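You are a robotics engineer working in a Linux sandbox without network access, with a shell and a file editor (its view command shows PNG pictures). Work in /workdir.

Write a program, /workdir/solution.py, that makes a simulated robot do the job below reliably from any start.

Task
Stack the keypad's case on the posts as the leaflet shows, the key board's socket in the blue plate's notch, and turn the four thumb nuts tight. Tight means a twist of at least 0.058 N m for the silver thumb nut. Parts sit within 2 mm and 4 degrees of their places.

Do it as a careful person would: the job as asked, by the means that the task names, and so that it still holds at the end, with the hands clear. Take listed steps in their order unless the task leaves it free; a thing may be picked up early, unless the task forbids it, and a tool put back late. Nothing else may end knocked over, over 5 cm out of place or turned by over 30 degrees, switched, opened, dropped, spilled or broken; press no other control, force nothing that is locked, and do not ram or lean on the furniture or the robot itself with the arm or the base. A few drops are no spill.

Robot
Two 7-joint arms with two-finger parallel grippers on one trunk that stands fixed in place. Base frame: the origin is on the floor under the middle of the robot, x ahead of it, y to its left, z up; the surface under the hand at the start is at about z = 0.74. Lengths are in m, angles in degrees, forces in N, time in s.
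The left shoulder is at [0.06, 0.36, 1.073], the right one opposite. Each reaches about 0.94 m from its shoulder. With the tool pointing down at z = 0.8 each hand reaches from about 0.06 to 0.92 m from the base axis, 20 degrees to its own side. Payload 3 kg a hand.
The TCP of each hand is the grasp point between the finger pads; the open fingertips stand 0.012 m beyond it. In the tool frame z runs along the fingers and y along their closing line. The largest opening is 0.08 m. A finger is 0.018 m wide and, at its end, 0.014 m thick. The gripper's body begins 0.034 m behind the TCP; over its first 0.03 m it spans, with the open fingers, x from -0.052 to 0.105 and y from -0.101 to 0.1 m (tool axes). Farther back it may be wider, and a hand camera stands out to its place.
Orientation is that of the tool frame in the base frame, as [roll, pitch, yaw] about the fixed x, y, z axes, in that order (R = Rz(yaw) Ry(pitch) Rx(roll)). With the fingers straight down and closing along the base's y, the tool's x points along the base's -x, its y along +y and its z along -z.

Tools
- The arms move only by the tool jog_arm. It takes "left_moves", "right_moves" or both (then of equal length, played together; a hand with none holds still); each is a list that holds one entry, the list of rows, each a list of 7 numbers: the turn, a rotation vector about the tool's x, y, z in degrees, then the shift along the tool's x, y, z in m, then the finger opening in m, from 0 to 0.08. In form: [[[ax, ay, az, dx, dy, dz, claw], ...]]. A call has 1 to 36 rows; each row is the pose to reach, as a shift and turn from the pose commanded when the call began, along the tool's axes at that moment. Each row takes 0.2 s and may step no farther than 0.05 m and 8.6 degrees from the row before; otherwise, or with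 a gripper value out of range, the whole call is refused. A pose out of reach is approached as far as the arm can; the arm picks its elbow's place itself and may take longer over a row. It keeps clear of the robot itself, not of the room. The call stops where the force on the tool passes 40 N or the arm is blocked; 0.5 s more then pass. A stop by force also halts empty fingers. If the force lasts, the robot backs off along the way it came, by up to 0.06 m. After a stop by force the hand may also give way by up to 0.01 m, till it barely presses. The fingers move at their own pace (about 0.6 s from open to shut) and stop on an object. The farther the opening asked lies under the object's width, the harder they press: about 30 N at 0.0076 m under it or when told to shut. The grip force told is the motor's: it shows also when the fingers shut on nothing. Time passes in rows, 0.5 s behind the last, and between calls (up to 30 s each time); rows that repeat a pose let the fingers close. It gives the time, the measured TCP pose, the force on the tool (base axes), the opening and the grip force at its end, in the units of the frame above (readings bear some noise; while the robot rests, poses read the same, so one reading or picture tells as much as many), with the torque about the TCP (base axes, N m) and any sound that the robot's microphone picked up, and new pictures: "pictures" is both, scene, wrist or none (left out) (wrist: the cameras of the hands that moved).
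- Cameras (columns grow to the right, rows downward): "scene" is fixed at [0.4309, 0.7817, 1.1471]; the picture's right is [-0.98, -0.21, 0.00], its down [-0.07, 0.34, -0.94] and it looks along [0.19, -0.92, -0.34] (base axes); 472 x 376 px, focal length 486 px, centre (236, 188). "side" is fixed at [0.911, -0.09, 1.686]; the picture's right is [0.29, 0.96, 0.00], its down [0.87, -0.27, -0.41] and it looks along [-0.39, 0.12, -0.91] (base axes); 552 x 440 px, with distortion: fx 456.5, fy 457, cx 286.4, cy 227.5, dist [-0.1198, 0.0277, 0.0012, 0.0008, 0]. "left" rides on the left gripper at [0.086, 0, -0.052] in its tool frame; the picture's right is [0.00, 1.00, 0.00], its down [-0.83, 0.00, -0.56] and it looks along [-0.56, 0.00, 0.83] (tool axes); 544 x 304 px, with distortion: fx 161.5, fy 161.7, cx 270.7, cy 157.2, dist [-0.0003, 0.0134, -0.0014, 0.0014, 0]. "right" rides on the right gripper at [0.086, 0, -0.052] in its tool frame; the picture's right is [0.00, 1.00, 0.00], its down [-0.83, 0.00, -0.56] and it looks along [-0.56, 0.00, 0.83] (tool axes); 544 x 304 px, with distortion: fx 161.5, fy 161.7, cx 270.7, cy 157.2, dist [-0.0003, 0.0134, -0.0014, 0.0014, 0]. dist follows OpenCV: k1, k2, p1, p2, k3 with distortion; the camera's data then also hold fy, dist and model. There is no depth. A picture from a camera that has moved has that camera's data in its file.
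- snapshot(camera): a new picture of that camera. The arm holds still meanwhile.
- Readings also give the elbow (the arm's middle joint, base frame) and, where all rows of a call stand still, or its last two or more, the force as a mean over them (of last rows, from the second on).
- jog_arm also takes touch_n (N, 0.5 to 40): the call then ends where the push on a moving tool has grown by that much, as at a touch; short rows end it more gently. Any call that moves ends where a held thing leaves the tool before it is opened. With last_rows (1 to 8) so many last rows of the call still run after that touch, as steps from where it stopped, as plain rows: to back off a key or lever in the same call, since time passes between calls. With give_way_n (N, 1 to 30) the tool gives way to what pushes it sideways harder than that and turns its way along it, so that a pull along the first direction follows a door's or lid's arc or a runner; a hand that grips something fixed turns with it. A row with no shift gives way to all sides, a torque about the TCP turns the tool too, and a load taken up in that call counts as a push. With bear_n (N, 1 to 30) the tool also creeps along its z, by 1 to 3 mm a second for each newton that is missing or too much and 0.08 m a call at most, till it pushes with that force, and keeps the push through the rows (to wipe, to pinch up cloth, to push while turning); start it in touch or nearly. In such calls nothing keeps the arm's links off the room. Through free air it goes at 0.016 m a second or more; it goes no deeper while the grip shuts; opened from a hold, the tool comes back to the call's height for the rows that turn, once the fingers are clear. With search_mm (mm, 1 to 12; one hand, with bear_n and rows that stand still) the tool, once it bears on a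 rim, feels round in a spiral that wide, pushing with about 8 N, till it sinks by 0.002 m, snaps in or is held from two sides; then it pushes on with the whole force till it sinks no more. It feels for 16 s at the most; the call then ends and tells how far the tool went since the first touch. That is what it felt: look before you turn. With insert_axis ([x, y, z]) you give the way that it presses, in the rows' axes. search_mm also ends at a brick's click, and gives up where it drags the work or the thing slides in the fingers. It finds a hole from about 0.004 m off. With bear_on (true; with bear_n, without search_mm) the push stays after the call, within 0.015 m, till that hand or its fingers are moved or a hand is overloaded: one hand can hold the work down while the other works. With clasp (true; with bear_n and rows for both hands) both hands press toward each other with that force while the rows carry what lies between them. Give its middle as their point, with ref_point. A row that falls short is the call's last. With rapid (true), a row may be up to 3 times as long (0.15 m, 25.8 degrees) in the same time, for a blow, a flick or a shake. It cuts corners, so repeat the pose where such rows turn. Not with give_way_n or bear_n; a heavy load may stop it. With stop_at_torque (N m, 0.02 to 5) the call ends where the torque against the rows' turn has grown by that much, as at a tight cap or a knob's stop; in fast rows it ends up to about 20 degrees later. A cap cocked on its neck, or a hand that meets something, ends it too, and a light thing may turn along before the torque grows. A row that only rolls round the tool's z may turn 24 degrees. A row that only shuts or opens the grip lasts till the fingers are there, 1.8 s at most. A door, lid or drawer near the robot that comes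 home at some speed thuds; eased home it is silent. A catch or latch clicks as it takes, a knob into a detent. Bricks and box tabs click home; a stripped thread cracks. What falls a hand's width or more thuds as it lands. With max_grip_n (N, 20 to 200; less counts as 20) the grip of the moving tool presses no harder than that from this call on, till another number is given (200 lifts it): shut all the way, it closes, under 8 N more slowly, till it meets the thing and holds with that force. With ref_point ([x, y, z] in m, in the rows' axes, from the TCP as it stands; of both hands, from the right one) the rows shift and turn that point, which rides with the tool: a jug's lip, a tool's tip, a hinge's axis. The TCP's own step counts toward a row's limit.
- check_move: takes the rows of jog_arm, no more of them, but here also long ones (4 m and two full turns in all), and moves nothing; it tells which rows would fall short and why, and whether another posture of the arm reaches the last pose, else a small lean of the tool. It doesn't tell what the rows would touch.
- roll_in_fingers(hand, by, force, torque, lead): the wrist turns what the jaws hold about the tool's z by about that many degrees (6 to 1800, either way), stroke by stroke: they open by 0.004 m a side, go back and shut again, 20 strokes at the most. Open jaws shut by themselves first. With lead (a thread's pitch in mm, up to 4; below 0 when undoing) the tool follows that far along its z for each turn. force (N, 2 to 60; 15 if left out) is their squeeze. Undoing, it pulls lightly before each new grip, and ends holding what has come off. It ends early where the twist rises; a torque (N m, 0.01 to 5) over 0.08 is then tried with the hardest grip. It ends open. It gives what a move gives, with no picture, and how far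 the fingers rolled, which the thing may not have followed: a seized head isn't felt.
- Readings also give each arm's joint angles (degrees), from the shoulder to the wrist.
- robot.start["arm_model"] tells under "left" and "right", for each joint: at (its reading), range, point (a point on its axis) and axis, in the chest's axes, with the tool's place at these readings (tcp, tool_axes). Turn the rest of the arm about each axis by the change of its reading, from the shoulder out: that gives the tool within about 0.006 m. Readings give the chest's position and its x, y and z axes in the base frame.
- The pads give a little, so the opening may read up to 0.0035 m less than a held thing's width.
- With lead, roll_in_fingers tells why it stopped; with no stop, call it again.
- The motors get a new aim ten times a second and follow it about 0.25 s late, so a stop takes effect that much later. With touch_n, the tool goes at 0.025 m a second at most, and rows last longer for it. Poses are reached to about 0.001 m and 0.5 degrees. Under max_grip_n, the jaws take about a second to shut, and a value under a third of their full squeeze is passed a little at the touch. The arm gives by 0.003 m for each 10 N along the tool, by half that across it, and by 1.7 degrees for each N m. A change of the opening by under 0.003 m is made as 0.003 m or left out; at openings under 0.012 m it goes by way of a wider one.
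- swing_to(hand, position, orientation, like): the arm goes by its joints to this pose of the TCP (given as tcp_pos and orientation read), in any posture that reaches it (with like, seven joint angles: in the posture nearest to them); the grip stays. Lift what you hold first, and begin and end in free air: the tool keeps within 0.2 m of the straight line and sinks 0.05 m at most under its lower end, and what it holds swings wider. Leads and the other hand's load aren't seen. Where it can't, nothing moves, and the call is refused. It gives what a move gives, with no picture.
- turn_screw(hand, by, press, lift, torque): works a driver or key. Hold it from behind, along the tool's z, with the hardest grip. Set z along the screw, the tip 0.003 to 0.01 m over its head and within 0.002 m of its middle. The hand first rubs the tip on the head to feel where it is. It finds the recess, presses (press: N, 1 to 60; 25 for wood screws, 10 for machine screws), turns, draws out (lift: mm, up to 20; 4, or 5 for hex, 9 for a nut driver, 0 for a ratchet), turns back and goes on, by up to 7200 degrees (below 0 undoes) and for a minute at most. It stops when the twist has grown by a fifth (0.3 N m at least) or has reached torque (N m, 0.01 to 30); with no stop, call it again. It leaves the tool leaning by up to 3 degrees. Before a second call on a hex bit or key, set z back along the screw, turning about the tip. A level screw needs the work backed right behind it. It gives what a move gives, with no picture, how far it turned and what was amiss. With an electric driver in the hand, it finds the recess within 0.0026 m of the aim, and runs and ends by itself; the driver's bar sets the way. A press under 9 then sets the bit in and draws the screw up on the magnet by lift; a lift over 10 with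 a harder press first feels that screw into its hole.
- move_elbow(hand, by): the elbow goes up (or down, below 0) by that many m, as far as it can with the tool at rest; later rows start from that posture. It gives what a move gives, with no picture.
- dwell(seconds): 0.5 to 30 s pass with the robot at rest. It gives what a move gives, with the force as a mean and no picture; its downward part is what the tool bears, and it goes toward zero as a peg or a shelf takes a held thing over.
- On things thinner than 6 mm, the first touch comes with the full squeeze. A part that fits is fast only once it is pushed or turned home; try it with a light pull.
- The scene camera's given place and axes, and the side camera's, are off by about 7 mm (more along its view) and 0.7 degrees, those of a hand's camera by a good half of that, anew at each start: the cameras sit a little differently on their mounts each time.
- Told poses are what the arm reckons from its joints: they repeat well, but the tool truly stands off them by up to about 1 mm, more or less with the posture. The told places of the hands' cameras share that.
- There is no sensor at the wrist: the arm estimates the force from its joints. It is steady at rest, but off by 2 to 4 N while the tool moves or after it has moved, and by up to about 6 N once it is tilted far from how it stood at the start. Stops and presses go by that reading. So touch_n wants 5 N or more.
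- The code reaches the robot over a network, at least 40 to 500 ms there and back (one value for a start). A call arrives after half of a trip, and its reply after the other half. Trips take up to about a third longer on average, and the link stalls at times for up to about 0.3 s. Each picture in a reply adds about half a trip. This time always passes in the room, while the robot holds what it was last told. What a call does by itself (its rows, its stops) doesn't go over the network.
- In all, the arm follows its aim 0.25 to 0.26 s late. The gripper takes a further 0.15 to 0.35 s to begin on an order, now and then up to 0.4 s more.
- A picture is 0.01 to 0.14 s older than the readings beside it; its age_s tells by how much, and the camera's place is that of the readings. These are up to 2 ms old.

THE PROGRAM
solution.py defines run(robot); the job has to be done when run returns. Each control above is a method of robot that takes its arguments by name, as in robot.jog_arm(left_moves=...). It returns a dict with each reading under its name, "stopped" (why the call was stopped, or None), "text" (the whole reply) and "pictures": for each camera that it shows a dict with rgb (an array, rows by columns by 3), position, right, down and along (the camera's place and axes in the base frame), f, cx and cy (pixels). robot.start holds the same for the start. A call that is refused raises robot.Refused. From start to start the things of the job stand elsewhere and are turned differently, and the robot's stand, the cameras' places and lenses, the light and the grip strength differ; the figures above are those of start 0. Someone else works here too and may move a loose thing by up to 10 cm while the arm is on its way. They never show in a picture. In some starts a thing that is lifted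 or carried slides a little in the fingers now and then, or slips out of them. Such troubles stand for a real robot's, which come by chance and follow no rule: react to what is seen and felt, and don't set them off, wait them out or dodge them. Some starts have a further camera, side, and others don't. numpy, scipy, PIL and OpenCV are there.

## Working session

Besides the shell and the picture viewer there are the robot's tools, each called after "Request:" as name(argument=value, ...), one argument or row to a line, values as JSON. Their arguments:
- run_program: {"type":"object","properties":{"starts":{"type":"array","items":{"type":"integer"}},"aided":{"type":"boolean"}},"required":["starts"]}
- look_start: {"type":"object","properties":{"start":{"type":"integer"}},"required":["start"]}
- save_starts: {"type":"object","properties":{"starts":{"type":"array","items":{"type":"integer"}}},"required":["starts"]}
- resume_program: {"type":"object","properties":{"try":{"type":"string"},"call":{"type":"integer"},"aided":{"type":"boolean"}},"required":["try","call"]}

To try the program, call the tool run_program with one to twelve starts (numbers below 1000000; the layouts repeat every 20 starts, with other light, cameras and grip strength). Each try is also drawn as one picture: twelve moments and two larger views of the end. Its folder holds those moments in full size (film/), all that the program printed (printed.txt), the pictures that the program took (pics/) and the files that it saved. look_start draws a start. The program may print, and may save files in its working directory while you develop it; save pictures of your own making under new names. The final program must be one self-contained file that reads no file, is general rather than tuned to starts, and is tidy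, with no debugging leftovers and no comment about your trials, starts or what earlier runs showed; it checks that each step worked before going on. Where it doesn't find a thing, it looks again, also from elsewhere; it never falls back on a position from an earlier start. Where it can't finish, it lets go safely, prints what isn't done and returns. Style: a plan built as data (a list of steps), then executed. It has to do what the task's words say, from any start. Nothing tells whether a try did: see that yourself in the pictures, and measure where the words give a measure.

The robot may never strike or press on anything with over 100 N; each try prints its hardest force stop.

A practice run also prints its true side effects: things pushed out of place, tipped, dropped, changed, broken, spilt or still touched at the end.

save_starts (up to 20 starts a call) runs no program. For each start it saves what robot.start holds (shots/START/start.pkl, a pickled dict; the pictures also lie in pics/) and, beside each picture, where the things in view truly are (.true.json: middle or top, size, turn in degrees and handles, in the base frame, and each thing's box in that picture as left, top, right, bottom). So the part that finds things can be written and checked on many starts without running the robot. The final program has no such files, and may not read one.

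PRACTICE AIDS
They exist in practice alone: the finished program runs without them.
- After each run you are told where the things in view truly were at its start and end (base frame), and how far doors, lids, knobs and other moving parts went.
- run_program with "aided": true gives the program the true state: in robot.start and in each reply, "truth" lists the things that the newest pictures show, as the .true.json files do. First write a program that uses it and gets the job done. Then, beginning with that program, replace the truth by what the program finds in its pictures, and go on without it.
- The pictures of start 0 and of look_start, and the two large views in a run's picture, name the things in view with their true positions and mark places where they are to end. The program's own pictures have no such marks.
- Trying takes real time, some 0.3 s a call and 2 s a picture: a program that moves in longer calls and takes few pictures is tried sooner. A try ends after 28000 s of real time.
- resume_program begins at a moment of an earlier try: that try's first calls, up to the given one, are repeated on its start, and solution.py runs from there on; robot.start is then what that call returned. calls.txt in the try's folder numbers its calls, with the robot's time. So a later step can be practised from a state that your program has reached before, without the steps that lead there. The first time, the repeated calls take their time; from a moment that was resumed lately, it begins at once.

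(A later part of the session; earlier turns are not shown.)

```bash
cd /workdir && cat src/h_job.py
```

```text
# ---------------------------------------------------------------- moving about, looking, picking up and letting go

TABLE = 0.74
LAYERS = {BRASS: 0.0, PURPLE: 6.0, FOAM: 6.0, BLUE: 9.1, KEY_BOARD: 12.2, TEAL: 13.9, GREEN: 17.0, YELLOW: 20.1, ORANGE: 23.2, RED: 26.3}
CASE_TOP = LAYERS[RED] * MM + RED.thickness


def level(place):
    return pose(place[:3, 3]) @ turn("z", heading(place[:3, 0]))


def facing(place, reference):
    """The pose or the same turned half round, whichever agrees with the reference."""
    return place if place[:3, 0] @ reference[:3, 0] > 0 else place @ turn("z", 180)


def at_height(place, height):
    return moved(place, [*place[:2, 3], height])


class Worker:
    """Both hands, and what is known of the kit."""

    def __init__(self, robot):
        self.robot = robot
        self.hands = [Hand(robot, "left"), Hand(robot, "right")]
        self.bench = None
        self.stack = {}         # for each hand, the pose of the brass plate as that hand measures it
        self.hint = None        # where a thing was last seen or lost
        self.attempt = 0

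    @property
    def luck(self):
        return min(4.0, 1.5 * max(0, self.attempt - 1))

    def nearest_hand(self, point):
        return min(self.hands, key=lambda hand: np.linalg.norm(point - hand.shoulder))

    def rise(self, hand):
        clear = self.bench.lifted_clear(hand, hand.aim, self.bench.obstacles())
        if gap(clear, hand.aim)[0] > 0:
            hand.go(clear, 0.02)
        hand.keep_elbow_up()

    def park(self, hand):
        if gap(hand.aim, hand.rest)[0] > 0.01:
            self.rise(hand)
            hand.follow(self.bench.route(hand, hand.rest))

    def travel(self, hand, goal, claw=None):
        for other in self.hands:
            if other is not hand:
                self.park(other)
        self.rise(hand)
        hand.claw = hand.claw if claw is None else claw
        hand.follow(self.bench.route(hand, goal))

    def look_at(self, hand, target, yaw, pitch, distance):
        tool = self.bench.viewpoint(hand, target, yaw, pitch, distance)
        if tool is None:
            raise Trouble(f"the {hand.name} hand cannot get a view of {np.round(target, 3)}")
        self.travel(hand, tool, 0.08)
        return hand.look()

    def touch(self, hand, point, force=7, yaw=-90, opening=0.0):
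        """Feels with the fingertips for a surface expected at a point; tells its height."""
        tool = self.bench.viewpoint(hand, point, yaw * hand.side, 0, 0.045)
        if tool is None:
            raise Trouble(f"the {hand.name} hand cannot reach {np.round(point, 3)}")
        tips = np.concatenate([box_points(*b, spacing=1) for b in finger_boxes(opening)])
        lowest = apply(moved(tool, (0, 0, 0)), tips)[:, 2].min() - 0.5 * MM
        contact = moved(tool, point - lowest * UP)
        if gap(hand.aim, contact)[0] > 0.012 or hand.claw != opening:
            self.travel(hand, raised(contact, 0.04), opening)
            hand.go(raised(contact, 0.013), 0.01)
        hand.feel(raised(contact, -0.014), force, 2 * MM)
        height = hand.tool[2, 3] + lowest
        hand.go(at_height(contact, hand.tool[2, 3] + 6 * MM))
        return height

    def grid(self, height, step):
        return Overhead(apply(self.bench.frame, (-0.04, 0, height)), (0.26, 0.42), step)

    def survey_targets(self):
        """Points all over the kit, each with the hand that looks at it."""
        return [(hand, apply(self.bench.frame, (x, hand.side * y, 0))) for hand in self.hands
                for x, y in ((-0.1, 0.08), (-0.1, 0.23), (0.07, 0.23), (0.07, 0.08))]

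    def pick(self, thing, grip, place):
        """From right above the thing: lowers the open fingers round it and shuts them."""
        hand, tool = grip.hand, place @ grip.pinch
        hand.go(raised(tool, 14 * MM))
        if hand.feel(tool, step=3 * MM) > 1.8 * MM:
            raise Trouble(f"the fingers met something on their way down round the {thing.name}")
        width = hand.grip(grip.tight)
        if not max(grip.tight + 0.5 * MM, grip.width - 4.5 * MM) < width < grip.width + 2 * MM:
            hand.grip(grip.wide)
            raise Trouble(f"the fingers closed to {width / MM:.1f} mm at the {thing.name}")
        hand.load, hand.held, hand.taken_from = thing, inverse(hand.tool) @ place, place
        hand.held[1, 3] = inverse(grip.pinch)[1, 3]

    def carry(self, hand, place):
        self.travel(hand, place @ inverse(hand.held))
        if not hand.holds():
            raise Trouble(f"the {hand.load.name} has left the fingers")

    def release(self, hand, opening, rise=0.025):
        hand.grip(opening)
        hand.load = None
        hand.go(raised(hand.aim, rise), 0.015)

    def put_down(self, grip):
        self.carry(grip.hand, raised(grip.goal, 0.016))
        grip.hand.feel(grip.goal @ inverse(grip.hand.held), step=3 * MM)
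        self.hint = grip.goal[:3, 3]
        self.release(grip.hand, grip.loose)

    def put_back(self, hand):
        """Sets down what the hand still holds, where it came from if that can be reached."""
        try:
            hand.go(raised(hand.aim, 0.012), 0.01)
            self.carry(hand, raised(hand.taken_from, 0.02))
        except (Trouble, self.robot.Refused) as trouble:
            print(f"While putting the {hand.load.name} back: {trouble}")
        if hand.holds():
            hand.feel(raised(hand.aim, hand.taken_from[2, 3] - (hand.tool @ hand.held)[2, 3] - 1 * MM), step=3 * MM)

    def recover(self):
        """Puts down what is still held, lets go and lifts the hands clear."""
        for hand in self.hands:
            if hand.load:
                hand.grip(hand.claw)
                if hand.holds():
                    self.put_back(hand)
                self.hint = (hand.tool @ hand.held)[:3, 3]
            if hand.load or hand.holds():
                hand.grip(hand.width + 7 * MM)
            hand.load = None
            if hand.aim[2, 3] < TABLE + 0.09:
                hand.play(hand.line(hand.aim, at_height(hand.aim, TABLE + 0.09), 0.015))

    def clear_hands(self):
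        for hand in self.hands:
            self.park(hand)


# ---------------------------------------------------------------- getting ready, and stacking the case

class Stacker(Worker):

    def hiders(self, part):
        """The other parts' boxes, a little shrunk, so that what lies flush with them still shows."""
        return [(place, (middle, np.maximum(half - 1 * MM, 0.3 * MM)))
                for other, place in self.bench.places.items() if other is not part for middle, half in other.boxes]

    def recognise(self, part, views, guesses=()):
        """The part's pose in the views, or None; it is sought near the guesses first and then everywhere. The plain
        pad is not sought on the key board, whose corners look like it."""
        bench, hiders = self.bench, self.hiders(part)

        def allowed(points):
            if part is FOAM and KEY_BOARD in bench.places:
                return bench.in_range(points) & ~within(bench.places[KEY_BOARD], KEY_BOARD.size / 2 + 5 * MM, points)
            return bench.in_range(points)

        def possible(found):
            middle, upright = found.place[:3, 3], found.place[2, 2]
            return (found.whole > 0.4 and allowed(middle) and upright > 0.3 and -0.014 < middle[2] - bench.frame[2, 3] < 0.05
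                    and (part is not FOAM or blotchiness(found.place, views, hiders) < 0.18))

        found = fit_any(part, guesses, views, hiders, possible)
        if not found.good:
            found = search_views(part, views, self.grid(0.009, 3 * MM), allowed, hiders, possible)
        return facing(found.place, guesses[0] if guesses else bench.frame) if found.good else None

    def locate(self, part):
        """Where a part lies. If that is not known, looks where it was lost and then all over the kit."""
        targets = self.survey_targets()
        if self.hint is not None:
            lost = np.r_[self.hint[:2], self.bench.frame[2, 3]]
            targets = [(self.nearest_hand(lost), lost)] + sorted(targets, key=lambda target: np.linalg.norm(target[1] - lost))
        for hand, target in targets:
            if part in self.bench.places:
                break
            views = [self.look_at(hand, target, (yaw + 25 * self.attempt % 50) * hand.side, 10, 0.13) for yaw in (-15, -105)]
            place = self.recognise(part, views)
            if place is not None:
                self.bench.places[part] = place
        if part not in self.bench.places:
            raise Trouble(f"the {part.name} is not to be seen")
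        return self.bench.places[part]

    def find_kit(self):
        """Finds the plates from high above, and the nest among them."""
        views = []
        for hand in self.hands:
            hand.go(tool_pose((0.5 + 0.04 * (self.attempt % 4), (0.19 + 0.03 * (self.attempt % 3)) * hand.side, 1.02)), 0.04)
            views.append(hand.look())
        grid = Overhead(np.array([0.62, 0, TABLE + 0.02]), (0.32, 0.48), 3 * MM)

        def best(shape, allowed):
            fits = [(score, fit(shape, place, [view], play=(8, 8, 1, 1, 1, 8), reaches=(4, 3, 2)))
                    for view in views for score, place in likely_places(shape, view, grid, allowed)]
            fits = [(score ** 0.25 * found.merit, found.place) for score, found in fits if found.good]
            return max(fits, key=lambda entry: entry[0])[1] if fits else None

        places = {part: place for part in PLATES if (place := best(part, lambda points: 1)) is not None}
        if len(places) < 5:
            raise Trouble("the plates are not to be seen")

        def among_plates(points):
            distances = np.array([np.linalg.norm(points - place[:3, 3], axis=-1) for place in places.values()])
            return (distances.min(axis=0) > 0.06) & (np.sum(distances < 0.29, axis=0) >= len(places) - 1)

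        nest = best(NEST, among_plates)
        if nest is None:
            raise Trouble("the nest is not to be seen")
        self.bench = Bench(at_height(level(facing(nest, np.eye(4))), TABLE + BOARD_THICKNESS))
        self.bench.places = {**places, BRASS: self.bench.frame}

    def prepare(self, side):
        """Feels the kit's height, calibrates the hand's camera on the plates nearest to it and measures the nest."""
        hand, bench = self.hands[side], self.bench
        middle = apply(bench.frame, (0, 0.015 * hand.side, BRASS.thickness))
        height = np.median([self.touch(hand, middle) for _ in range(3)]) - BRASS.thickness
        if abs(height - bench.frame[2, 3]) > 0.01:
            raise Trouble("the brass plate is not felt where it was seen")
        bench.frame = raised(bench.frame, (height - bench.frame[2, 3]) / (1 + side))
        plates = sorted((part for part in PLATES if part in bench.places), key=lambda part: np.linalg.norm(bench.places[part][:3, 3] - hand.shoulder))
        near = plates[self.attempt % 2:][:2]
        target = np.mean([bench.places[part][:3, 3] for part in near], axis=0)
        views = [self.look_at(hand, target, (yaw - 7 * self.attempt) * hand.side, pitch, distance)
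                 for yaw, pitch, distance in ((55, 0, 0.07), (-15, 0, 0.07), (-90, 20, 0.1), (-90, 0, 0.05), (-175, 0, 0.07))]
        calibrate(hand, views, {part: at_height(level(bench.places[part]), height + RAIL_TOP) for part in near})
        views = [self.look_at(hand, bench.frame[:3, 3], yaw * hand.side, 0, 0.08) for yaw in (-20, -90)]
        guesses = [bench.frame @ shift(x * MM, y * MM) for x, y in product((0, 7, -7), repeat=2)]
        nest = fit_any(NEST, guesses, views, play=(8, 8, 0.5, 0.3, 0.3, 3))
        if not nest.good or nest.support < 0.72:
            raise Trouble("the nest is not to be seen from close by")
        bench.frame = at_height(level(nest.place), bench.frame[2, 3])
        bench.places[BRASS] = self.stack[hand] = at_height(bench.frame, height)

    def survey(self):
        views = [self.look_at(hand, target, 0, 20, 0.13) for hand, target in self.survey_targets()]
        for part in PLATES + [KEY_BOARD, FOAM]:
            guesses = [self.bench.places.pop(part)] if part in self.bench.places else []
            place = self.recognise(part, views, guesses)
            if place is not None:
                self.bench.places[part] = place
        self.bench.nuts = [place for score, place in self.spot_nuts(views, 6) if score > 0.35]

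    def spot_nuts(self, views, count):
        """The likeliest poses of loose nuts in the views, on the table, the board or the case, each with its score."""
        bench = self.bench

        def on_case(points):
            taken = [within(nut, np.full(2, 13 * MM), points) for nut in bench.hung.values()]
            return within(bench.frame, RED.size / 2, points) & ~np.any(taken + [within(bench.frame, KEYS[1][1] + 4 * MM, points)], axis=0)

        floors = [(-BOARD_THICKNESS, lambda points: bench.in_range(points) & ~bench.on_board(points, -3 * MM), bench.solids()),
                  (0.0, lambda points: bench.on_board(points, 3 * MM), bench.solids())]
        if RED in bench.places and bench.places[RED][2, 3] > bench.frame[2, 3] + CASE_TOP / 2:
            above = [(frame, b) for frame, b in bench.solids() if apply(frame, b[0] + b[1])[2] > bench.frame[2, 3] + CASE_TOP + 3 * MM]
            floors.append((CASE_TOP, on_case, above))
        spots = [(score, point - 10 * MM * UP) for height, allowed, solids in floors
                 for score, point in round_spots(views, self.grid(height + 10 * MM, 1 * MM), allowed, solids, count)]
        sights = [NutSight(view, bench.solids()) for view in views]
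        rated = [(score, *nut_near(sights, spot, 6 * MM)) for score, spot in sorted(spots, key=lambda entry: -entry[0])[:count]]
        nuts = []
        for _, score, place in sorted(rated, key=lambda entry: -entry[0] - entry[1]):
            if all(gap(place, other)[0] > 13 * MM for _, other in nuts):
                nuts.append((score, place))
        return nuts

    def seat(self, part, hand):
        return self.stack[hand] @ shift(z=LAYERS[part] * MM)

    def misfit(self, part, place, hand):
        """How far a part is from its seat: aside in m, turned in degrees, and the heights of its two ends in m."""
        local = facing(inverse(self.seat(part, hand)) @ place, np.eye(4))
        heights = apply(local, np.c_[rectangle(*part.size[:2]), np.zeros(4)])[:, 2]
        return np.linalg.norm(local[:2, 3]), abs(heading(local[:3, 0])), {1: heights[:2].max(), -1: heights[2:].max()}

    def plan_grip(self, part, place, hands):
        """A grip that takes the part to its seat or, failing that, to free rails where it can be taken anew."""
        ways, rests = [np.eye(4), turn("z", 180)], self.bench.rests(part)

        def to_seat(grip, hand):
            goals = [grip.above(self.seat(part, hand) @ way, part) for way in ways[:1 if part.mark else 2]]
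            threaded = self.stack[hand][2, 3] + POST_TOP - goals[0][2, 3]
            return [(max(0.0, 4.5 - threaded / MM), goal) for goal in goals if threaded > 2.5 * MM]

        def to_rails(grip, hand):
            height = max(0.0, grip.reach_below(self.bench.frame) - RAIL_TOP) + 1.5 * MM
            return [(10 * gap(rest, place)[0] + 3 * (rest[0, 3] > self.bench.frame[0, 3] + 0.05), raised(rest @ way, height))
                    for rest in rests for way in ways]

        for goals in (to_seat, to_rails):
            grip = choose_grip(self.bench, hands, flat_grips(part, place), place, goals, part, self.luck)
            if grip:
                return grip
        raise Trouble(f"there is no clear grip on the {part.name}")

    def right_way_round(self, hand, part, place, views):
        """Reads the part's mark, looking from more sides until it is plain."""
        yaws = sorted(heading(place[:3, 0]) + np.array([90, -90, 0, 180]), key=lambda yaw: abs(wrap(yaw - hand.middle_yaw(place))))
        evidence = mark_evidence(part, place, views, self.hiders(part))
        for yaw in yaws:
            if abs(evidence) >= 1.9:
                break
            evidence += mark_evidence(part, place, [self.look_at(hand, place[:3, 3], yaw, 20, 0.08)], self.hiders(part))
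        if abs(evidence) < 0.9:
            raise Trouble(f"cannot tell which way round the {part.name} lies")
        return place if evidence > 0 else place @ turn("z", 180)

    def right_way_on(self, hand, part, place):
        return not part.mark or self.right_way_round(hand, part, place, [])[:3, 0] @ self.bench.frame[:3, 0] > 0

    def fetch(self, part):
        """Looks closely at a part, picks it up and tells the grip."""
        place = self.locate(part)
        self.hint = place[:3, 3]
        try:
            hand = self.plan_grip(part, place, self.hands).hand
        except Trouble:
            hand = self.nearest_hand(place[:3, 3])
        yaw = min(heading(place[:3, 0]) + np.array([90, -90]), key=lambda yaw: abs(wrap(yaw - hand.middle_yaw(place))))
        views = [self.look_at(hand, place[:3, 3], yaw + turned, pitch, 0.07) for turned, pitch in ((60 * hand.side, 0), (0, 10))]
        place = self.recognise(part, views, [self.bench.places.pop(part)])
        if place is None:
            raise Trouble(f"the {part.name} is no longer where it was")
        self.bench.places[part] = place
        if part.mark:
            place = self.bench.places[part] = self.right_way_round(hand, part, place, views)
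        grip = self.plan_grip(part, place, [hand])
        self.travel(hand, raised(place @ grip.pinch, 0.035), grip.wide)
        views.append(hand.look())
        del self.bench.places[part]
        last, joint = (fit(part, place, some, self.hiders(part), play=(2, 2, 0.5, 0.5, 0.5, 2), reaches=(5, 3, 2)) for some in (views[-1:], views))
        if not last.good or gap(last.place, place)[0] > 3 * MM:
            raise Trouble(f"the {part.name} has moved")
        self.pick(part, grip, joint.place)
        on_posts = np.linalg.norm((place - self.bench.frame)[:2, 3]) < 0.07
        hand.go(pose(place[:3, 2] * (0.03 if on_posts else 0.01)) @ hand.aim, 0.008)
        return grip

    def see_load(self, hand):
        """Measures how the part sits in the fingers, where it may have slid or tipped. In the hand's shadow only some
        of its edges show."""
        view, part = hand.look(), hand.load
        found = fit(part, view.tool @ hand.held, [view], play=(2, 2, 1, 2, 2, 2), reaches=(6, 4, 2, 2))
        if found.support < 0.7:
            guesses = [view.tool @ shift(x) @ turn("y", pivot) @ hand.held for x in (0, 8 * MM, -8 * MM) for pivot in (0, 12, -12)]
            slid = fit_any(part, guesses, [view])
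            found = slid if slid.good and slid.support > found.support + 0.1 else found
        if found.support < 0.35:
            raise Trouble(f"the {part.name} is not seen in the fingers")
        hand.held = inverse(view.tool) @ found.place

    def bring_in_line(self, hand, seat):
        """Carries a part round to one end of the case, from where it comes in along the rows of posts."""
        start = hand.tool @ hand.held
        x, y, _ = apply(inverse(seat), start[:3, 3])
        end, obstacles = np.copysign(0.128, y), self.bench.obstacles()
        corners = [moved(start, apply(seat, (x, end, 0)))] * int(abs(y) < 0.11) + [seat @ shift(y=end)]
        for corner in corners if abs(x) > 0.02 else []:
            tool = self.bench.lifted_clear(hand, at_height(corner, start[2, 3]) @ inverse(hand.held), obstacles)
            if hand.strain(tool) < 4.5:
                self.carry(hand, tool @ hand.held)

    def lower_onto_posts(self, grip):
        hand, part = grip.hand, grip.hand.load
        seat = facing(self.seat(part, hand), grip.goal)
        over = raised(seat, 5 * MM if part is FOAM else POST_TOP - LAYERS[part] * MM)
        self.bring_in_line(hand, seat)
        self.carry(hand, raised(over, 0.018))
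        for x, y in ((0, 0), (0, 1.3), (0, -1.3), (1.3, 0), (-1.3, 0), (0, 2.6), (0, -2.6), (1.3, 1.3), (-1.3, -1.3), (1.3, -1.3), (-1.3, 1.3)):
            if part is not FOAM:
                self.see_load(hand)
            aside = shift(x * MM, y * MM)
            hand.go(raised(over, 5 * MM) @ aside @ inverse(hand.held), 0.01)
            grip.pinch = inverse(hand.held)
            short = hand.feel(grip.above(seat, part) @ aside @ grip.pinch, step=3 * MM)
            if not hand.holds():
                raise Trouble(f"the {part.name} has left the fingers")
            if short < 2 * MM or (hand.tool @ hand.held)[2, 3] < over[2, 3] - 6 * MM:
                self.hint = seat[:3, 3]
                return self.release(hand, grip.loose)
            hand.go(raised(over, 7 * MM) @ grip.pinch, 0.01)
        raise Trouble(f"the {part.name} does not go onto the posts")

    def square_pad(self, hand, place):
        """Gathers the pad into the window, along and then across, with the fingertips just above the plate."""
        seat = self.seat(FOAM, hand)
        for yaw, size, start in ((0, FOAM.size[1], moved(seat, [*place[:2, 3], seat[2, 3]])), (90, FOAM.size[0], seat)):
            pinch = min((tool_pose((0, 0, 16 * MM), yaw + way) for way in (0, 180)), key=lambda pinch: hand.strain(seat @ pinch))
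            self.travel(hand, raised(start @ pinch, 0.035), min(0.08, size + 0.026))
            hand.go(raised(start @ pinch, 0.012))
            if hand.feel(start @ pinch, step=3 * MM) < 2 * MM:
                hand.play(hand.line(hand.aim, seat @ pinch, 3 * MM), touch_n=9)
                hand.grip(size)
            self.release(hand, hand.claw + 5 * MM)

    def pad_seated(self, hand, place):
        """Tells whether the pad lies flat in its window; if not, squares it up."""
        seat = self.bench.places[FOAM] = self.seat(FOAM, hand)
        top = apply(seat, FOAM.thickness * UP)
        if self.misfit(FOAM, place, hand)[0] < 2.5 * MM and self.touch(hand, top, yaw=0, opening=0.04) < top[2] + 1.4 * MM:
            return True
        self.square_pad(hand, place)
        return False

    def plate_seated(self, hand, part, place, views):
        """Tells whether a plate on the posts has come right down. Where the pictures leave a doubt, both its ends are
        felt, which also presses down a plate that hangs. A seated plate shows where the posts stand."""
        seat, heights = self.seat(part, hand), self.misfit(part, place, hand)[2]
        doubt = max(map(abs, heights.values()))
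        if doubt > 1.8 * MM:
            felt = [self.touch(hand, apply(place, (0, end * 0.043, part.thickness)), 12) for end in sorted(heights, key=heights.get)[::-1]]
            if doubt > 5 * MM or max(abs(height - seat[2, 3] - part.thickness) for height in felt) > 1.2 * MM:
                return False
        flat = fit(part, at_height(level(place), seat[2, 3]), views, self.hiders(part), play=(2, 2, 0.4, 0.3, 0.3, 2), reaches=(4, 3, 2, 2))
        self.stack[hand] = at_height(level(flat.place), self.stack[hand][2, 3])
        self.bench.places[part] = self.seat(part, hand)
        return True

    def near_seat(self, hand, part, place):
        aside, turned, _ = self.misfit(part, place, hand)
        return aside < 0.025 and turned < 25 if part is FOAM else aside < 3.5 * MM and turned < 4

    def settle(self, hand, part, yaws=(-90, -20)):
        """Looks at a part that has been put on the stack and helps it home; tells whether it lies in its place."""
        seat = self.seat(part, hand)
        for _ in range(3):
            views = [self.look_at(hand, seat[:3, 3], yaw * hand.side, 0, 0.06) for yaw in yaws]
            self.bench.places.pop(part, None)
            place = self.recognise(part, views, [raised(seat, height * MM) for height in (0, 9, 18, 27)])
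            if place is None:
                raise Trouble(f"the {part.name} is not seen on the posts")
            self.bench.places[part] = place
            if not self.near_seat(hand, part, place):
                return False
            if self.pad_seated(hand, place) if part is FOAM else self.plate_seated(hand, part, place, views):
                return True
        return False

    def stack_part(self, part):
        place = self.locate(part)
        hand = self.nearest_hand(place[:3, 3])
        if self.near_seat(hand, part, place) and self.right_way_on(hand, part, place) and self.settle(hand, part):
            return
        for _ in range(3):
            grip = self.fetch(part)
            if gap(grip.goal, self.seat(part, grip.hand))[0] < 0.03:
                self.lower_onto_posts(grip)
                if self.settle(grip.hand, part):
                    return
            else:
                self.put_down(grip)
                self.bench.places[part] = at_height(grip.goal, self.bench.frame[2, 3] + RAIL_TOP)
        raise Trouble(f"the {part.name} does not come to lie in its place")
```

```bash
cd /workdir && cat src/i_nuts.py
```

```text
# ---------------------------------------------------------------- the nuts

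NUT_HEIGHT = Nut.TOP - Nut.FOOT
THREAD_PITCH = 0.7
TWISTS = (0.095, 0.075)     # N m, both over the 0.058 that counts as tight; the lesser is for fingers that slip


class Job(Stacker):

    def __init__(self, robot):
        super().__init__(robot)
        self.leads = []         # spots at which a loose nut may lie, the likeliest first

    def post(self, number, hand):
        """The frame in which a post leaves the top of the case."""
        x, y = POSTS[number]
        return self.stack[hand] @ shift(x * MM, y * MM, CASE_TOP)

    def measure_posts(self):
        for hand in self.hands:
            if not self.settle(hand, RED, (50, -20, -90, -160)):
                raise Trouble("the top of the case is not seen in its place")
        self.hint = None

    def search_nuts(self):
        """Looks round where a nut was lost, or else all over the kit; tells where loose nuts may lie."""
        if self.hint is None:
            count, least = 24, 0.07
            looks = [(hand, target, yaw, 0.1) for hand, target in self.survey_targets() for yaw in (20, -100)]
        else:
            count, least, lost = 10, 0.13, np.r_[self.hint[:2], self.bench.frame[2, 3]]
            looks = [(self.nearest_hand(lost), lost, yaw, 0.11) for yaw in (30, -60, -150)]
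        self.hint = None
        views = [self.look_at(hand, target, (yaw - 20 * (self.attempt % 3)) * hand.side, 10, distance) for hand, target, yaw, distance in looks]
        return [place for score, place in self.spot_nuts(views, count) if score > least]

    def inspect_nut(self, lead):
        """The pose of the loose nut at a lead, seen closely from all round; None if there is none."""
        bench, hand = self.bench, self.nearest_hand(lead[:3, 3])
        spot = lead[:3, 3] - Nut.resting(angle(lead[:3, 2], UP), 0)[:3, 3]
        bench.forget_nut(spot)
        solids = bench.solids()
        bench.nuts.append(lead)
        ways = [(yaw * hand.side, pitch, 0.05) for yaw, pitch in ((45, 10), (-25, -15), (-95, 10), (-165, -15))]
        views = [self.look_at(hand, spot, *way) for way in ways if bench.viewpoint(hand, spot, *way) is not None]
        bench.forget_nut(spot)
        score, place = nut_near([NutSight(view, solids) for view in views], spot, 14 * MM)
        if score < 0.15 or any(gap(place, nut)[0] < 13 * MM for nut in bench.hung.values()):
            return None
        bench.nuts.append(place)
        return place

    def next_nut(self):
        """A loose nut: the one last handled, else one seen earlier, else one found by a new search."""
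        ruled_out = []
        for _ in range(4):
            known = self.leads or (self.bench.nuts[:] if self.hint is None else [])
            leads, self.leads = known or self.search_nuts(), []
            for lead in [lead for lead in leads if all(gap(lead, other)[0] > 8 * MM for other in ruled_out)][:5]:
                place = self.inspect_nut(lead)
                if place is not None:
                    return place
                ruled_out.append(lead)
        raise Trouble("no loose thumb nut is to be seen")

    def fetch_nut(self, number):
        """Picks up a nut, collar down; one that lies otherwise is first turned over on the board, step by step."""
        def to_post(grip, hand):
            over = self.post(number, hand) @ shift(z=2 * MM - Nut.FOOT)
            return [(abs(yaw + 90) / 60, over @ turn("z", yaw * hand.side - yaw_and_lean(grip.pinch)[0])) for yaw in (-90, -30, -150)]

        for _ in range(6):
            place = self.next_nut()
            spots, hands = self.bench.bare_spots(place), [self.nearest_hand(place[:3, 3])]
            direct = angle(place[:3, 2], UP) < 20 and choose_grip(self.bench, hands, nut_grips(place, range(-16, 17, 8), 0.25), place, to_post, place, self.luck)
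            grip = direct or choose_grip(self.bench, self.hands, nut_grips(place, range(-32, 49, 8), 0.02), place,
                                         lambda grip, hand: righting_goals(grip, hand, spots, place), place, self.luck)
            if not grip:
                raise Trouble("there is no clear grip on the thumb nut")
            self.travel(grip.hand, raised(place @ grip.pinch, 0.03), grip.wide)
            self.bench.forget_nut(place[:3, 3])
            self.hint = place[:3, 3]
            self.pick(Nut, grip, place)
            grip.hand.go(raised(grip.hand.aim, 0.014), 0.007)
            if direct:
                return grip
            self.put_down(grip)
            self.leads = [raised(grip.goal, -1 * MM)]
            self.bench.nuts.append(self.leads[0])
        raise Trouble("the thumb nut does not come to stand on its collar")

    def hang_nut(self, number, grip):
        """Feels round for the post with the nut until it sinks deeper than the post's tip, and leaves it there."""
        hand = grip.hand
        tip = at_height(grip.goal, self.stack[hand][2, 3] + POST_TOP - Nut.FOOT)
        self.carry(hand, raised(tip, 0.014))
        ring = [np.array([np.cos(turned), np.sin(turned), 0]) for turned in np.radians([90, 270, 0, 180, 45, 225, 135, 315])]
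        misses = []
        for aside in [way * radius * MM for radius in (1.3, 2.5) for way in [0 * UP] + ring]:
            over = pose(aside) @ tip @ inverse(hand.held)
            hand.go(raised(over, max(misses, default=0) + 3 * MM), 0.006)
            hand.feel(raised(over, -7 * MM), 6, 1.5 * MM)
            if not hand.holds():
                raise Trouble("the thumb nut has left the fingers")
            height = hand.tool[2, 3] - over[2, 3]
            if height < (np.median(misses) if len(misses) > 2 else 0) - 1.6 * MM:
                self.hint = tip[:3, 3]
                return self.release(hand, grip.wide, 0.015)
            misses.append(height)
            hand.go(raised(over, max(misses) + 3 * MM))
        raise Trouble("the thumb nut does not go onto its post")

    def nut_gap(self, number, hand):
        """By touch, how far the nut on a post stands off the case; None if the post is bare."""
        post = self.post(number, hand)
        height = self.touch(hand, post[:3, 3] + (NUT_HEIGHT + 2 * MM) * UP) - post[2, 3] - NUT_HEIGHT
        return height if height > -3 * MM else None

    def turn_nut(self, number, hand, height):
        """Turns the nut until it takes the twist twice running; the hand is centred anew for each spell. Gripping can
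        rock the nut back a little, so it ends with a plain turn forward."""
        pinch = self.post(number, hand)[:3, 3] + (NUT_HEIGHT + 12 * MM - 4.5 * MM) * UP
        self.travel(hand, tool_pose(pinch + (height + 0.02) * UP, -90 * hand.side), 0.026)
        if hand.feel(tool_pose(pinch + height * UP, -90 * hand.side), step=3 * MM) > 1.8 * MM:
            raise Trouble("the fingers met something on their way down round the thumb nut")
        stops = 0
        for _ in range(7):
            reply = self.robot.roll_in_fingers(hand=hand.name, by=720, force=25, torque=TWISTS[self.attempt > 3], lead=THREAD_PITCH)
            stopped = hand.read(reply)
            hand.aim, hand.claw = hand.tool, 0.026
            stops = stops + 1 if stopped and "torque asked" in stopped else 0
            if stopped and not stops:
                break
            height = max(0.0, height - reply["fingers rolled"] / 360 * THREAD_PITCH * MM)
            hand.go(tool_pose(pinch + height * UP, yaw_and_lean(hand.tool)[0]))
            if stops == 2:
                hand.grip(2 * Nut.RADIUS - 8 * MM)
                hand.play([hand.aim @ turn("z", degrees) for degrees in range(2, 26, 2)], stop_at_torque=0.25)
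                return self.release(hand, 0.026, 0.015)
        raise Trouble(f"the thumb nut does not come tight: {stopped or 'it turns on and on'}")

    def fasten(self, number):
        """Puts a nut on a post unless one is there, turns it tight and feels that it has come down on the case."""
        hand = self.nearest_hand(self.post(number, self.hands[0])[:3, 3])
        height = self.nut_gap(number, hand) if self.attempt else None
        if height is None:
            self.bench.hung.pop(number, None)
            self.hang_nut(number, self.fetch_nut(number))
            height = self.nut_gap(number, hand)
            if height is None:
                raise Trouble("the thumb nut has not stayed on its post")
        self.hint = None
        self.bench.forget_nut(self.post(number, hand)[:3, 3])
        self.bench.hung[number] = self.post(number, hand) @ shift(z=-Nut.FOOT)
        self.turn_nut(number, hand, height)
        height = self.nut_gap(number, hand)
        if height is None or height > 0.5 * MM:
            raise Trouble("the thumb nut has not come down on the case")
```

```bash
cd /workdir && cat src/f_bench.py src/g_grips.py; cat tmp/debug.py; cat tmp/t_near.py
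```

```text
# ---------------------------------------------------------------- what stands on the table

# The rails, pegs and nest bars that are built onto the kit's board, in mm from its middle.
PLATE_RESTS = [(x, y) for x in (-84, 0, 84) for y in (-231, 231)] + [(84, -89), (84, 89)]
PAD_REST = (-84, 104)
FIXTURES = ([box((x - 14, x + 14), (y + end - 3.5, y + end + 3.5), (0, 7)) for x, y in PLATE_RESTS for end in (-44, 44)]
            + [box((-93.5, -74.5), (PAD_REST[1] + end - 3.5, PAD_REST[1] + end + 3.5), (0, 7)) for end in (-23, 23)]
            + [box((-86, -82), (y - 2, y + 2), (0, 8)) for y in (16, -32, -80, -128)]
            + [box((side * 27.5, side * 33), (-49, 49), (0, 4)) for side in (1, -1)]
            + [box((-20, 20), (side * 56.5, side * 62), (0, 4)) for side in (1, -1)])


class Bench:
    """The kit as last seen. frame lies in the middle of the nest on the board's top, with x pointing back."""

    BOARD = box((-115, 115), (-290, 290), (-10, 0))
    FINGER_SPAN = box((-11, 11), (-64, 64), (-46, 12))
    WRIST = box((-60, 60), (-60, 60), (-330, -100))

    def __init__(self, frame):
        self.frame, self.places = frame, {}
        self.nuts, self.hung = [], {}       # the loose nuts, and those on the posts by the post's number

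    def forget_nut(self, point):
        self.nuts = [nut for nut in self.nuts if np.linalg.norm((nut[:3, 3] - point)[:2]) > 13 * MM]

    def on_board(self, points, margin=0.0):
        return within(self.frame, self.BOARD[1] + margin, points)

    def in_range(self, points):
        """Where a loose thing of the kit can lie."""
        local = apply(inverse(self.frame), points)
        return (local[..., 0] > -0.28) & (local[..., 0] < 0.19) & (abs(local[..., 1]) < 0.40)

    def solids(self, without=None):
        """All (pose, box) pairs but those of one part or nut."""
        return ([(self.frame, b) for b in FIXTURES]
                + [(place, b) for part, place in self.places.items() if part is not without for b in part.boxes]
                + [(nut, b) for nut in self.nuts + list(self.hung.values()) if nut is not without for b in Nut.boxes])

    def obstacles(self, without=None):
        rim = apply(self.frame, polygon(rectangle(230, 580), 0, spacing=4)[:, 0])
        return np.concatenate([rim] + [apply(frame, box_points(*b)) for frame, b in self.solids(without)])

    def rests(self, part):
        """The poses on the board's rails in which the part could be laid down clear of everything else."""
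        rests = [self.frame @ shift(x * MM, y * MM, RAIL_TOP) for x, y in ([PAD_REST] if part is FOAM else PLATE_RESTS)]
        obstacles = self.obstacles(part)
        return [rest for rest in rests if self.clearance(raised(rest, 2 * MM), part.boxes, obstacles) > 1 * MM]

    def bare_spots(self, nut):
        """The three points of open board nearest to a nut, on which it can be set down."""
        spots, obstacles = apply(self.frame, np.array(list(product((-45, 42), (-231, -140, 140, 231), [0]))) * MM), self.obstacles(nut)
        spots = [spot for spot in spots if np.linalg.norm(obstacles - spot, axis=1).min() > 25 * MM]
        return sorted(spots, key=lambda spot: np.linalg.norm(spot - nut[:3, 3]))[:3]

    def clearance(self, frame, boxes, obstacles):
        """The least distance of boxes, which stand in a frame, from the table, the board and the obstacle points."""
        corners = apply(frame, np.concatenate([box_points(*b, spacing=0.03) for b in boxes]))
        least = np.min(corners[:, 2] - self.frame[2, 3] + BOARD_THICKNESS * ~self.on_board(corners, 1 * MM))
        near = np.all((obstacles > corners.min(axis=0) - 0.02) & (obstacles < corners.max(axis=0) + 0.02), axis=1)
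        return min(least, np.min(box_distance(apply(inverse(frame), obstacles[near]), boxes), initial=0.02))

    def leaflet_gap(self, tool):
        """The hand's distance from the leaflet, taken to stand close behind the board."""
        face = self.frame @ shift(0.14, 0, -BOARD_THICKNESS) @ turn("y", 27)
        corners = np.concatenate([box_points(*b, spacing=1) for b in HAND_BOXES + [self.WRIST]])
        return -apply(inverse(face) @ tool, corners)[:, 0].max()

    def room(self, hand, tool, obstacles):
        """The clearance of a hand, at any opening of its fingers, and of what it carries."""
        room = min(self.clearance(tool, [self.FINGER_SPAN] + HAND_BOXES, obstacles), self.leaflet_gap(tool) + 8 * MM)
        return min(room, self.clearance(tool @ hand.held, hand.load.boxes, obstacles)) if hand.load else room

    def lifted_clear(self, hand, tool, obstacles):
        """The pose, raised until the hand is clear."""
        for _ in range(25):
            if self.room(hand, tool, obstacles) > 11 * MM:
                break
            tool = raised(tool, 6 * MM)
        return tool

    def route(self, hand, goal):
        """From a clear pose across and down to the goal, straight if that is clear and else as low as is."""
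        obstacles, step = self.obstacles(), 0.028 if hand.load else 0.04
        start, end = hand.aim, self.lifted_clear(hand, goal, obstacles)
        for height in np.arange(0, 0.25, 0.012) + min(start[2, 3], end[2, 3]):
            rise, fall = (raised(p, max(0.0, height - p[2, 3])) for p in (start, end))
            if all(self.room(hand, p, obstacles) > 9 * MM for p in hand.line(rise, fall, 0.012)):
                break
        poses = []
        for a, b in ((start, rise), (rise, fall), (fall, goal)):
            if max(gap(a, b)) > 1e-4:
                poses += poses[-1:] + hand.line(a, b, step)
        return poses or [goal]

    def viewpoint(self, hand, target, yaw, pitch, distance):
        """A clear pose in reach, as near as can be to the one asked, with the fingers pointing at the target; or None."""
        obstacles = self.obstacles()
        changes = sorted(product((0, 20, -20, 45, -45, 90, -90), range(-50, 31, 10), (0, 0.02, 0.05, 0.08)),
                         key=lambda c: abs(c[0]) / 20 + abs(c[1]) / 10 + c[2] / 0.015)
        for turned, pitched, farther in changes:
            tool = tool_pose(target, yaw + turned, pitch + pitched) @ shift(z=-distance - farther)
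            if hand.strain(tool) < 4.5 and self.room(hand, tool, obstacles) > 11 * MM:
                return tool
        return None


# ---------------------------------------------------------------- choosing grips

class Grip:
    """A way to hold a thing: pinch is the tool's pose in the thing's frame, width what lies between the fingers, and
    wide, tight and loose are the openings for coming, holding and letting go.
    Once it is chosen, it also names the hand and the goal: the pose in which the thing is to be let go."""

    def __init__(self, cost, pinch, width, squeeze=8 * MM, margin=11 * MM):
        self.cost, self.pinch, self.width = cost, pinch, width
        self.wide, self.tight, self.loose = width + margin, width - squeeze, width + 6 * MM
        self.hand = self.goal = None

    def reach_below(self, place):
        """How far the fingertips reach below the origin of the thing, when it stands in the given pose."""
        tips = np.array(list(product((-9 * MM, 9 * MM), (-self.loose / 2 - 14 * MM, self.loose / 2 + 14 * MM), [12 * MM])))
        return place[2, 3] - apply(place @ self.pinch, tips)[:, 2].min()

    def above(self, seat, part):
        """The pose in which a part is let go over its seat: the fingertips stay above the layers under and round it."""
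        return raised(seat, max(self.reach_below(seat), 0) + (3.9 if part is FOAM else 0.8) * MM)


def flat_grips(part, place):
    """Plates and the pad are held across their width, the key board by its keys. One that lies aslant may also be
    taken with both fingertips at the same height."""
    if part is KEY_BOARD:
        depths = [(-7, 0), (-9, 1), (-12, 3)]
        ways = [(yaw, 56, (0,), depths) for yaw in (0, 180)] + [(yaw, 18, (0, -6, 6), depths) for yaw in (90, -90)]
    elif part is FOAM:
        ways = [(yaw, 27, (0, -8, 8, -16, 16), [(1.8, 0), (-0.6, 3), (-1.3, 6)]) for yaw in (90, -90)]
    else:
        slides = [slide for slide in range(-36, 37, 9) if abs(slide) > 15 or part is not BLUE]
        ways = [(yaw, 54, slides, [(3, 0), (1.5, 0.7), (-0.5, 3), (-1.3, 6)]) for yaw in (90, -90)]
    for yaw, width, slides, depths in ways:
        slant = 90 - angle((place @ tool_pose((0, 0, 0), yaw))[:3, 1], UP)
        rolls = [0, -3, 3] + [slant, slant * 0.6] * int(4.5 < abs(slant) < 25)
        for slide, pitch, roll, (depth, cost) in product(slides, range(-40, 41, 8), rolls, depths):
            height = 12 * np.cos(np.radians(pitch)) - depth - width / 2 * np.sin(np.radians(abs(roll)))
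            pinch = tool_pose((0, slide * MM, height * MM), yaw, pitch) @ turn("x", roll)
            cost += abs(slide) / 12 + abs(pitch) / 7 + abs(roll) / 2
            for more, margin in ((0, 11), (5, 5)):
                yield Grip(cost + more, pinch, width * MM, (4 if part is FOAM else 8) * MM, margin * MM)


def nut_grips(place, pitches, pitch_cost):
    """A nut is held across its head with the very tips, so that they stay clear of what it rests on. One that has
    fallen over where there is no room for that is pinched from whichever side is free."""
    axis = place[:3, 2]
    fallen = abs(axis[2]) < 0.9
    flank = np.linspace(-Nut.TOP, Nut.TOP, 18)[:, None] * UP

    def pinch(yaw, pitch, aside, beyond):
        return inverse(place) @ tool_pose(place[:3, 3], yaw, pitch) @ shift(aside * MM, 0, (beyond - 12) * MM)

    for way in product(heading(axis) + np.array([0, 180]) if fallen else range(0, 360, 20), pitches, (0, -3, 3), (-0.5, 1.5)):
        held = apply(inverse(pinch(*way)), flank)
        share = np.mean((held[:, 2] < 12 * MM) & (abs(held[:, 0]) < 8 * MM))
        if share > 0.36:
            yield Grip(pitch_cost * abs(way[1]) + abs(way[2]) / 3 + 3 * abs(share - 0.5), pinch(*way), 2 * Nut.RADIUS)
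    for turned, aside, beyond in product(range(30, 360, 30) if fallen else (), (0, -4, 4), (4, 2)):
        yield Grip(30 - beyond + abs(aside) / 3 - abs(np.sin(np.radians(turned))), pinch(heading(axis) + turned, 0, aside, beyond), 15 * MM)


def righting_goals(grip, hand, spots, now):
    """Poses for setting a nut down nearer to upright: from its head onto its side, from there onto its collar.
    As a last resort it is just moved to another spot, where the hand may have more room."""
    options = []
    for pitch in range(-32, 49, 8):
        place = tool_pose((0, 0, 0), 0, pitch) @ inverse(grip.pinch)
        tilt = angle(place[:3, 2], UP)
        height = Nut.resting(tilt, 0)[2, 3]
        drop = max(0.3 * MM, grip.reach_below(place) + 1 * MM - height)
        as_it_was = abs(tilt - angle(now[:3, 2], UP)) < 20
        cost = tilt / 5 if tilt < 20 else 6 + abs(tilt - 90) / 8 if 75 < tilt < 112 else 20 if as_it_was else np.inf
        options.append((cost + drop / MM + abs(pitch) / 50, as_it_was, moved(place, (height + drop) * UP)))
    return [(cost + rank / 2, pose(spot) @ turn("z", yaw * hand.side) @ place)
            for cost, as_it_was, place in sorted(options, key=lambda option: option[0])[:2] if cost < np.inf
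            for rank, spot in enumerate(spots) if not as_it_was or np.linalg.norm(spot - now[:3, 3]) > 0.03
            for yaw in (-90, -120, -45)]


def choose_grip(bench, hands, grips, place, goals, without, luck=0.0):
    """The grip that is easiest and clearest both where the thing lies and at one of its goals; None if there is none.
    goals(grip, hand) lists costs and poses. Luck adds chance to the costs, so that another attempt takes another grip."""
    obstacles, chance = bench.obstacles(without), np.random.default_rng()

    def tightness(tool, openings, heights):
        room = min(bench.clearance(raised(tool, height), finger_boxes(opening) + HAND_BOXES, obstacles)
                   for opening in openings for height in heights)
        overlap = max(0.0, -bench.leaflet_gap(tool))
        return np.inf if room < 0.2 * MM or overlap > 25 * MM else (1.5 * max(0.0, 2.5 * MM - room) + 0.45 * overlap) / MM

    options = [(grip.cost + hand.strain(place @ grip.pinch) + luck * chance.random(), grip, hand) for grip in grips for hand in hands]
    best, least = None, np.inf
    for cost, grip, hand in sorted(options, key=lambda option: option[0]):
        if cost >= least:
            break
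        ends = sorted(((more + hand.strain(goal @ grip.pinch), goal) for more, goal in goals(grip, hand)), key=lambda end: end[0])
        if ends and cost + ends[0][0] < least:
            cost += tightness(place @ grip.pinch, (grip.wide, grip.width + 2 * MM), (0, 8 * MM))
        for more, goal in ends[:6]:
            if cost + more < least and (total := cost + more + tightness(goal @ grip.pinch, (grip.loose,), (0,))) < least:
                best, least = grip, total
                grip.hand, grip.goal = hand, goal
    return best


# ---- development only
import pickle as _pk, time as _time, sys as _sys
np.set_printoptions(suppress=True, precision=2, linewidth=200)
_S = dict(n=0, truth={}, clock=0, nuts=[])
def _note(reply):
    _S['clock'] = reply.get('clock', _S['clock'])
    if reply.get('truth'):
        for t in reply['truth']: _S['truth'][t['name']] = t
        _S['nuts'] = [t for t in reply['truth'] if 'nut' in t['name']]
def log(*a): print(f"[{_S['clock']:.0f}s cpu{_time.process_time():.0f} v{_S['n']}]", *a)
def _look(self):
    o = self.robot.snapshot(camera=self.name); _note(o)
    _S['n'] += 1
    p = dict(o['pictures'][self.name]); p['rgb'] = cv2.imencode('.png', p['rgb'])[1]
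    _pk.dump(dict(pic=p, tool=self.tool, truth=o.get('truth'), w=self.width, hand=self.name, mount=self.mount, held=self.held if self.load else None,
                  load=self.load and self.load.name, who=[_sys._getframe(i).f_code.co_name for i in (1, 2)]), open(f"v{_S['n']:03d}.pkl", 'wb'))
    return View(o['pictures'][self.name], self)
Hand.look = _look
_read = Hand.read
def _read2(self, reply):
    _note(reply); self.force = np.array(reply[self.name + "_contact_force"]); self.q = reply[self.name + "_joint angles"]
    if reply["stopped"] and "as was asked" not in reply["stopped"]: log('  stopped:', reply['stopped'][:330])
    return _read(self, reply)
Hand.read = _read2
_TN = {'purple plate':'purple case plate','blue plate':'blue case plate','teal plate':'teal case plate','green plate':'green case plate','yellow plate':'yellow case plate',
       'orange plate':'orange case plate','red plate':'red case plate','foam pad':'grey foam pad','key board':'white key board','brass plate':'brass bottom plate'}
def _pp(T): return 'None' if T is None else f"{T[:3,3]*1000} yaw {heading(T[:3,0]):.1f} tilt {angle(T[:3,2],UP):.1f}"
def _tt(part):
    t = _S['truth'].get(_TN.get(part.name))
    return f"true {np.array(t['centre'])*1000} {t['yaw']+90} {t.get('tilt')}" if t else ''
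def _wrap(owner, name, show):
    old = getattr(owner, name) if not isinstance(owner, dict) else owner[name]
    def new(*a, **k):
        r = old(*a, **k); s = show(r, *a)
        if s: log(name, s)
        return r
    if isinstance(owner, dict): owner[name] = new
    else: setattr(owner, name, new)
_wrap(Stacker, 'recognise', lambda r, s, part, *a: f"{part.name} {_pp(r)} {_tt(part)}")
_wrap(Worker, 'touch', lambda r, s, h, p, *a: f"{h.name} {r*1000:.1f} expected {p[2]*1000:.1f}")
_wrap(Stacker, 'see_load', lambda r, s, h, *a: f"held {h.held[:3,3]*1000} {rotation_vector(h.held)} -> {_pp(h.tool@h.held)} {_tt(h.load)}")
_wrap(Worker, 'pick', lambda r, s, t, g, p: f"{t.name} {g.hand.name} width {g.hand.width*1000:.1f} at {_pp(p)} pinch {g.pinch[:3,3]*1000} yaw {wrap(yaw_and_lean(g.hand.tool)[0]):.0f} lean {yaw_and_lean(g.hand.tool)[1][:2].round()} goal {_pp(g.goal)}")
_wrap(Hand, 'feel', lambda r, s, *a: f"short {r*1000:.1f} z {s.tool[2,3]*1000:.1f} F {s.force}" if r > 0.0012 and s.claw > 0 else '')
_wrap(globals(), 'calibrate', lambda r, h, *a: f"{h.name} {(inverse(CAMERA_MOUNT)@h.mount)[:3,3]*1000} {rotation_vector(inverse(CAMERA_MOUNT)@h.mount)}")
_wrap(globals(), 'mark_evidence', lambda r, *a: f"{r:.1f}")
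_wrap(globals(), 'fit', lambda r, sh, *a: f"{sh.name} {_pp(r.place)} sup {r.support:.2f} n {r.shown}" if _sys._getframe(2).f_code.co_name in ('prepare', 'fetch', 'see_load') else '')
def _nt(P):
    if P is None or not _S['nuts']: return ''
    t = min(_S['nuts'], key=lambda t: np.linalg.norm(t['centre'] - P[:3, 3]))
    return f"true t{t['tilt']} err {(apply(P, (0, 0, -.0022)) - t['centre'])*1000}"
_wrap(globals(), 'nut_near', lambda r, *a: f"{r[0]:.2f} {r[1][:3,3]*1000} tilt {angle(r[1][:3,2],UP):.0f} az {heading(r[1][:3,2]):.0f} {_nt(r[1])}" if _sys._getframe(2).f_code.co_name == 'inspect_nut' else '')
_wrap(Stacker, 'spot_nuts', lambda r, *a: ' | '.join(f"{s:.2f} {P[:3,3].round(3)*1000} t{angle(P[:3,2],UP):.0f}" for s, P in r[:6]))
_wrap(Job, 'nut_gap', lambda r, *a: 'bare' if r is None else f"{r*1000:.1f}")
_wrap(Stacker, 'settle', lambda r, s, h, part, *a: f"{part.name} {r} stack {_pp(s.stack[h])} {_tt(part)}")
_wrap(Job, 'hang_nut', lambda r, *a: 'hung')
_run = run
def run(robot):
    import builtins
    out = open('log.txt', 'w'); real = builtins.print
    def both(*a, **k):
        real(*a, file=out, flush=True)
        if str(a[0]).startswith('Trouble'):
            import traceback; e = _sys.exc_info()[1]
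            if not isinstance(e, Trouble): traceback.print_exc(file=out)
        if not str(a[0]).startswith('['): real(*[str(x)[:150] for x in a])
    globals()['print'] = both
    roll = robot.roll_in_fingers
    def roll2(**k):
        r = roll(**k); _note(r); h = k['hand']
        log('roll', k['by'], r.get('fingers rolled'), r.get('strokes'), r['stopped'], np.array(r[h + '_tcp_pos']) * 1000, r[h + '_contact_force'], r[h + '_torque'], 'q7', r[h + '_joint angles'][6])
        return r
    class R:
        def __getattr__(s, n): return roll2 if n == 'roll_in_fingers' else elbow2 if n == 'move_elbow' else getattr(robot, n)
    def elbow2(**k):
        r = robot.move_elbow(**k); h = k['hand']; log('elbow', h, r[h + '_joint angles'], r[h + '_elbow'], r['stopped']); return r
    _run(R())

def run(robot):
    out = open('log.txt', 'w')
    J = Job(robot); J.bench = Bench(pose((0.668, 0, 0.75)))
    last = {}
    jog = robot.jog_arm
    class R:
        def __getattr__(s, n): return jog2 if n == 'jog_arm' else el if n == 'move_elbow' else getattr(robot, n)
    def jog2(**k):
        r = jog(**k); last['r'] = r; return r
    def el(**k):
        h = k['hand']; a = last['r']; r = robot.move_elbow(**k)
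        print('ELBOW', f"{r['clock']-a['clock']:.1f}s", a[h + '_joint angles'], '->', r[h + '_joint angles'], r[h + '_elbow'], (np.array(r[h + '_tcp_pos']) - a[h + '_tcp_pos']) * 1000, np.array(r[h + '_orientation']) - a[h + '_orientation'], r['stopped'], file=out, flush=True)
        return r
    for h in J.hands: h.robot = R()
    for P, (x, y) in zip(PLATES + [KEY_BOARD], PLATE_RESTS): J.bench.places[P] = J.bench.frame @ shift(x * MM, y * MM, 0.007)
    rng = np.random.default_rng()
    for hand in J.hands[::-1]:
        for k in range(20):
            x, y = rng.uniform(0.39, 0.46) if k % 4 else rng.uniform(0.5, 0.6), rng.uniform(0.1, 0.36)
            for yaw, pitch in ((45, 10), (-25, -15), (-95, 10), (-165, -15)):
                tool = J.bench.viewpoint(hand, np.array([x, y * hand.side, 0.74]), yaw * hand.side, pitch, 0.05)
                try:
                    J.travel(hand, tool); msg = ''
                except Trouble as t:
                    msg = str(t)
                r = last['r']
                print(hand.name, f"{x:.2f} {y:.2f}", yaw, f"{hand.strain(tool):.2f}", r[hand.name + '_joint angles'], r[hand.name + '_elbow'], msg, file=out, flush=True)
                if msg:
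                    print('TEXT', r['text'][:200].replace('\n', ' '), hand.tool[:3, 3], file=out, flush=True)
                    hand.play(hand.line(hand.aim, at_height(hand.aim, 0.92), 0.015))
                    print('RISE', hand.tool[:3, 3], last['r'][hand.name + '_joint angles'], file=out, flush=True)
                    try:
                        r = robot.swing_to(hand=hand.name, position=robot.start[hand.name + '_tcp_pos'], orientation=robot.start[hand.name + '_orientation'], like=robot.start[hand.name + '_joint angles'])
                        hand.read(r); hand.aim = hand.tool
                        print('SWING', r['stopped'], r[hand.name + '_joint angles'], file=out, flush=True)
                    except robot.Refused as e:
                        print('REFUSED', e, file=out, flush=True)
```

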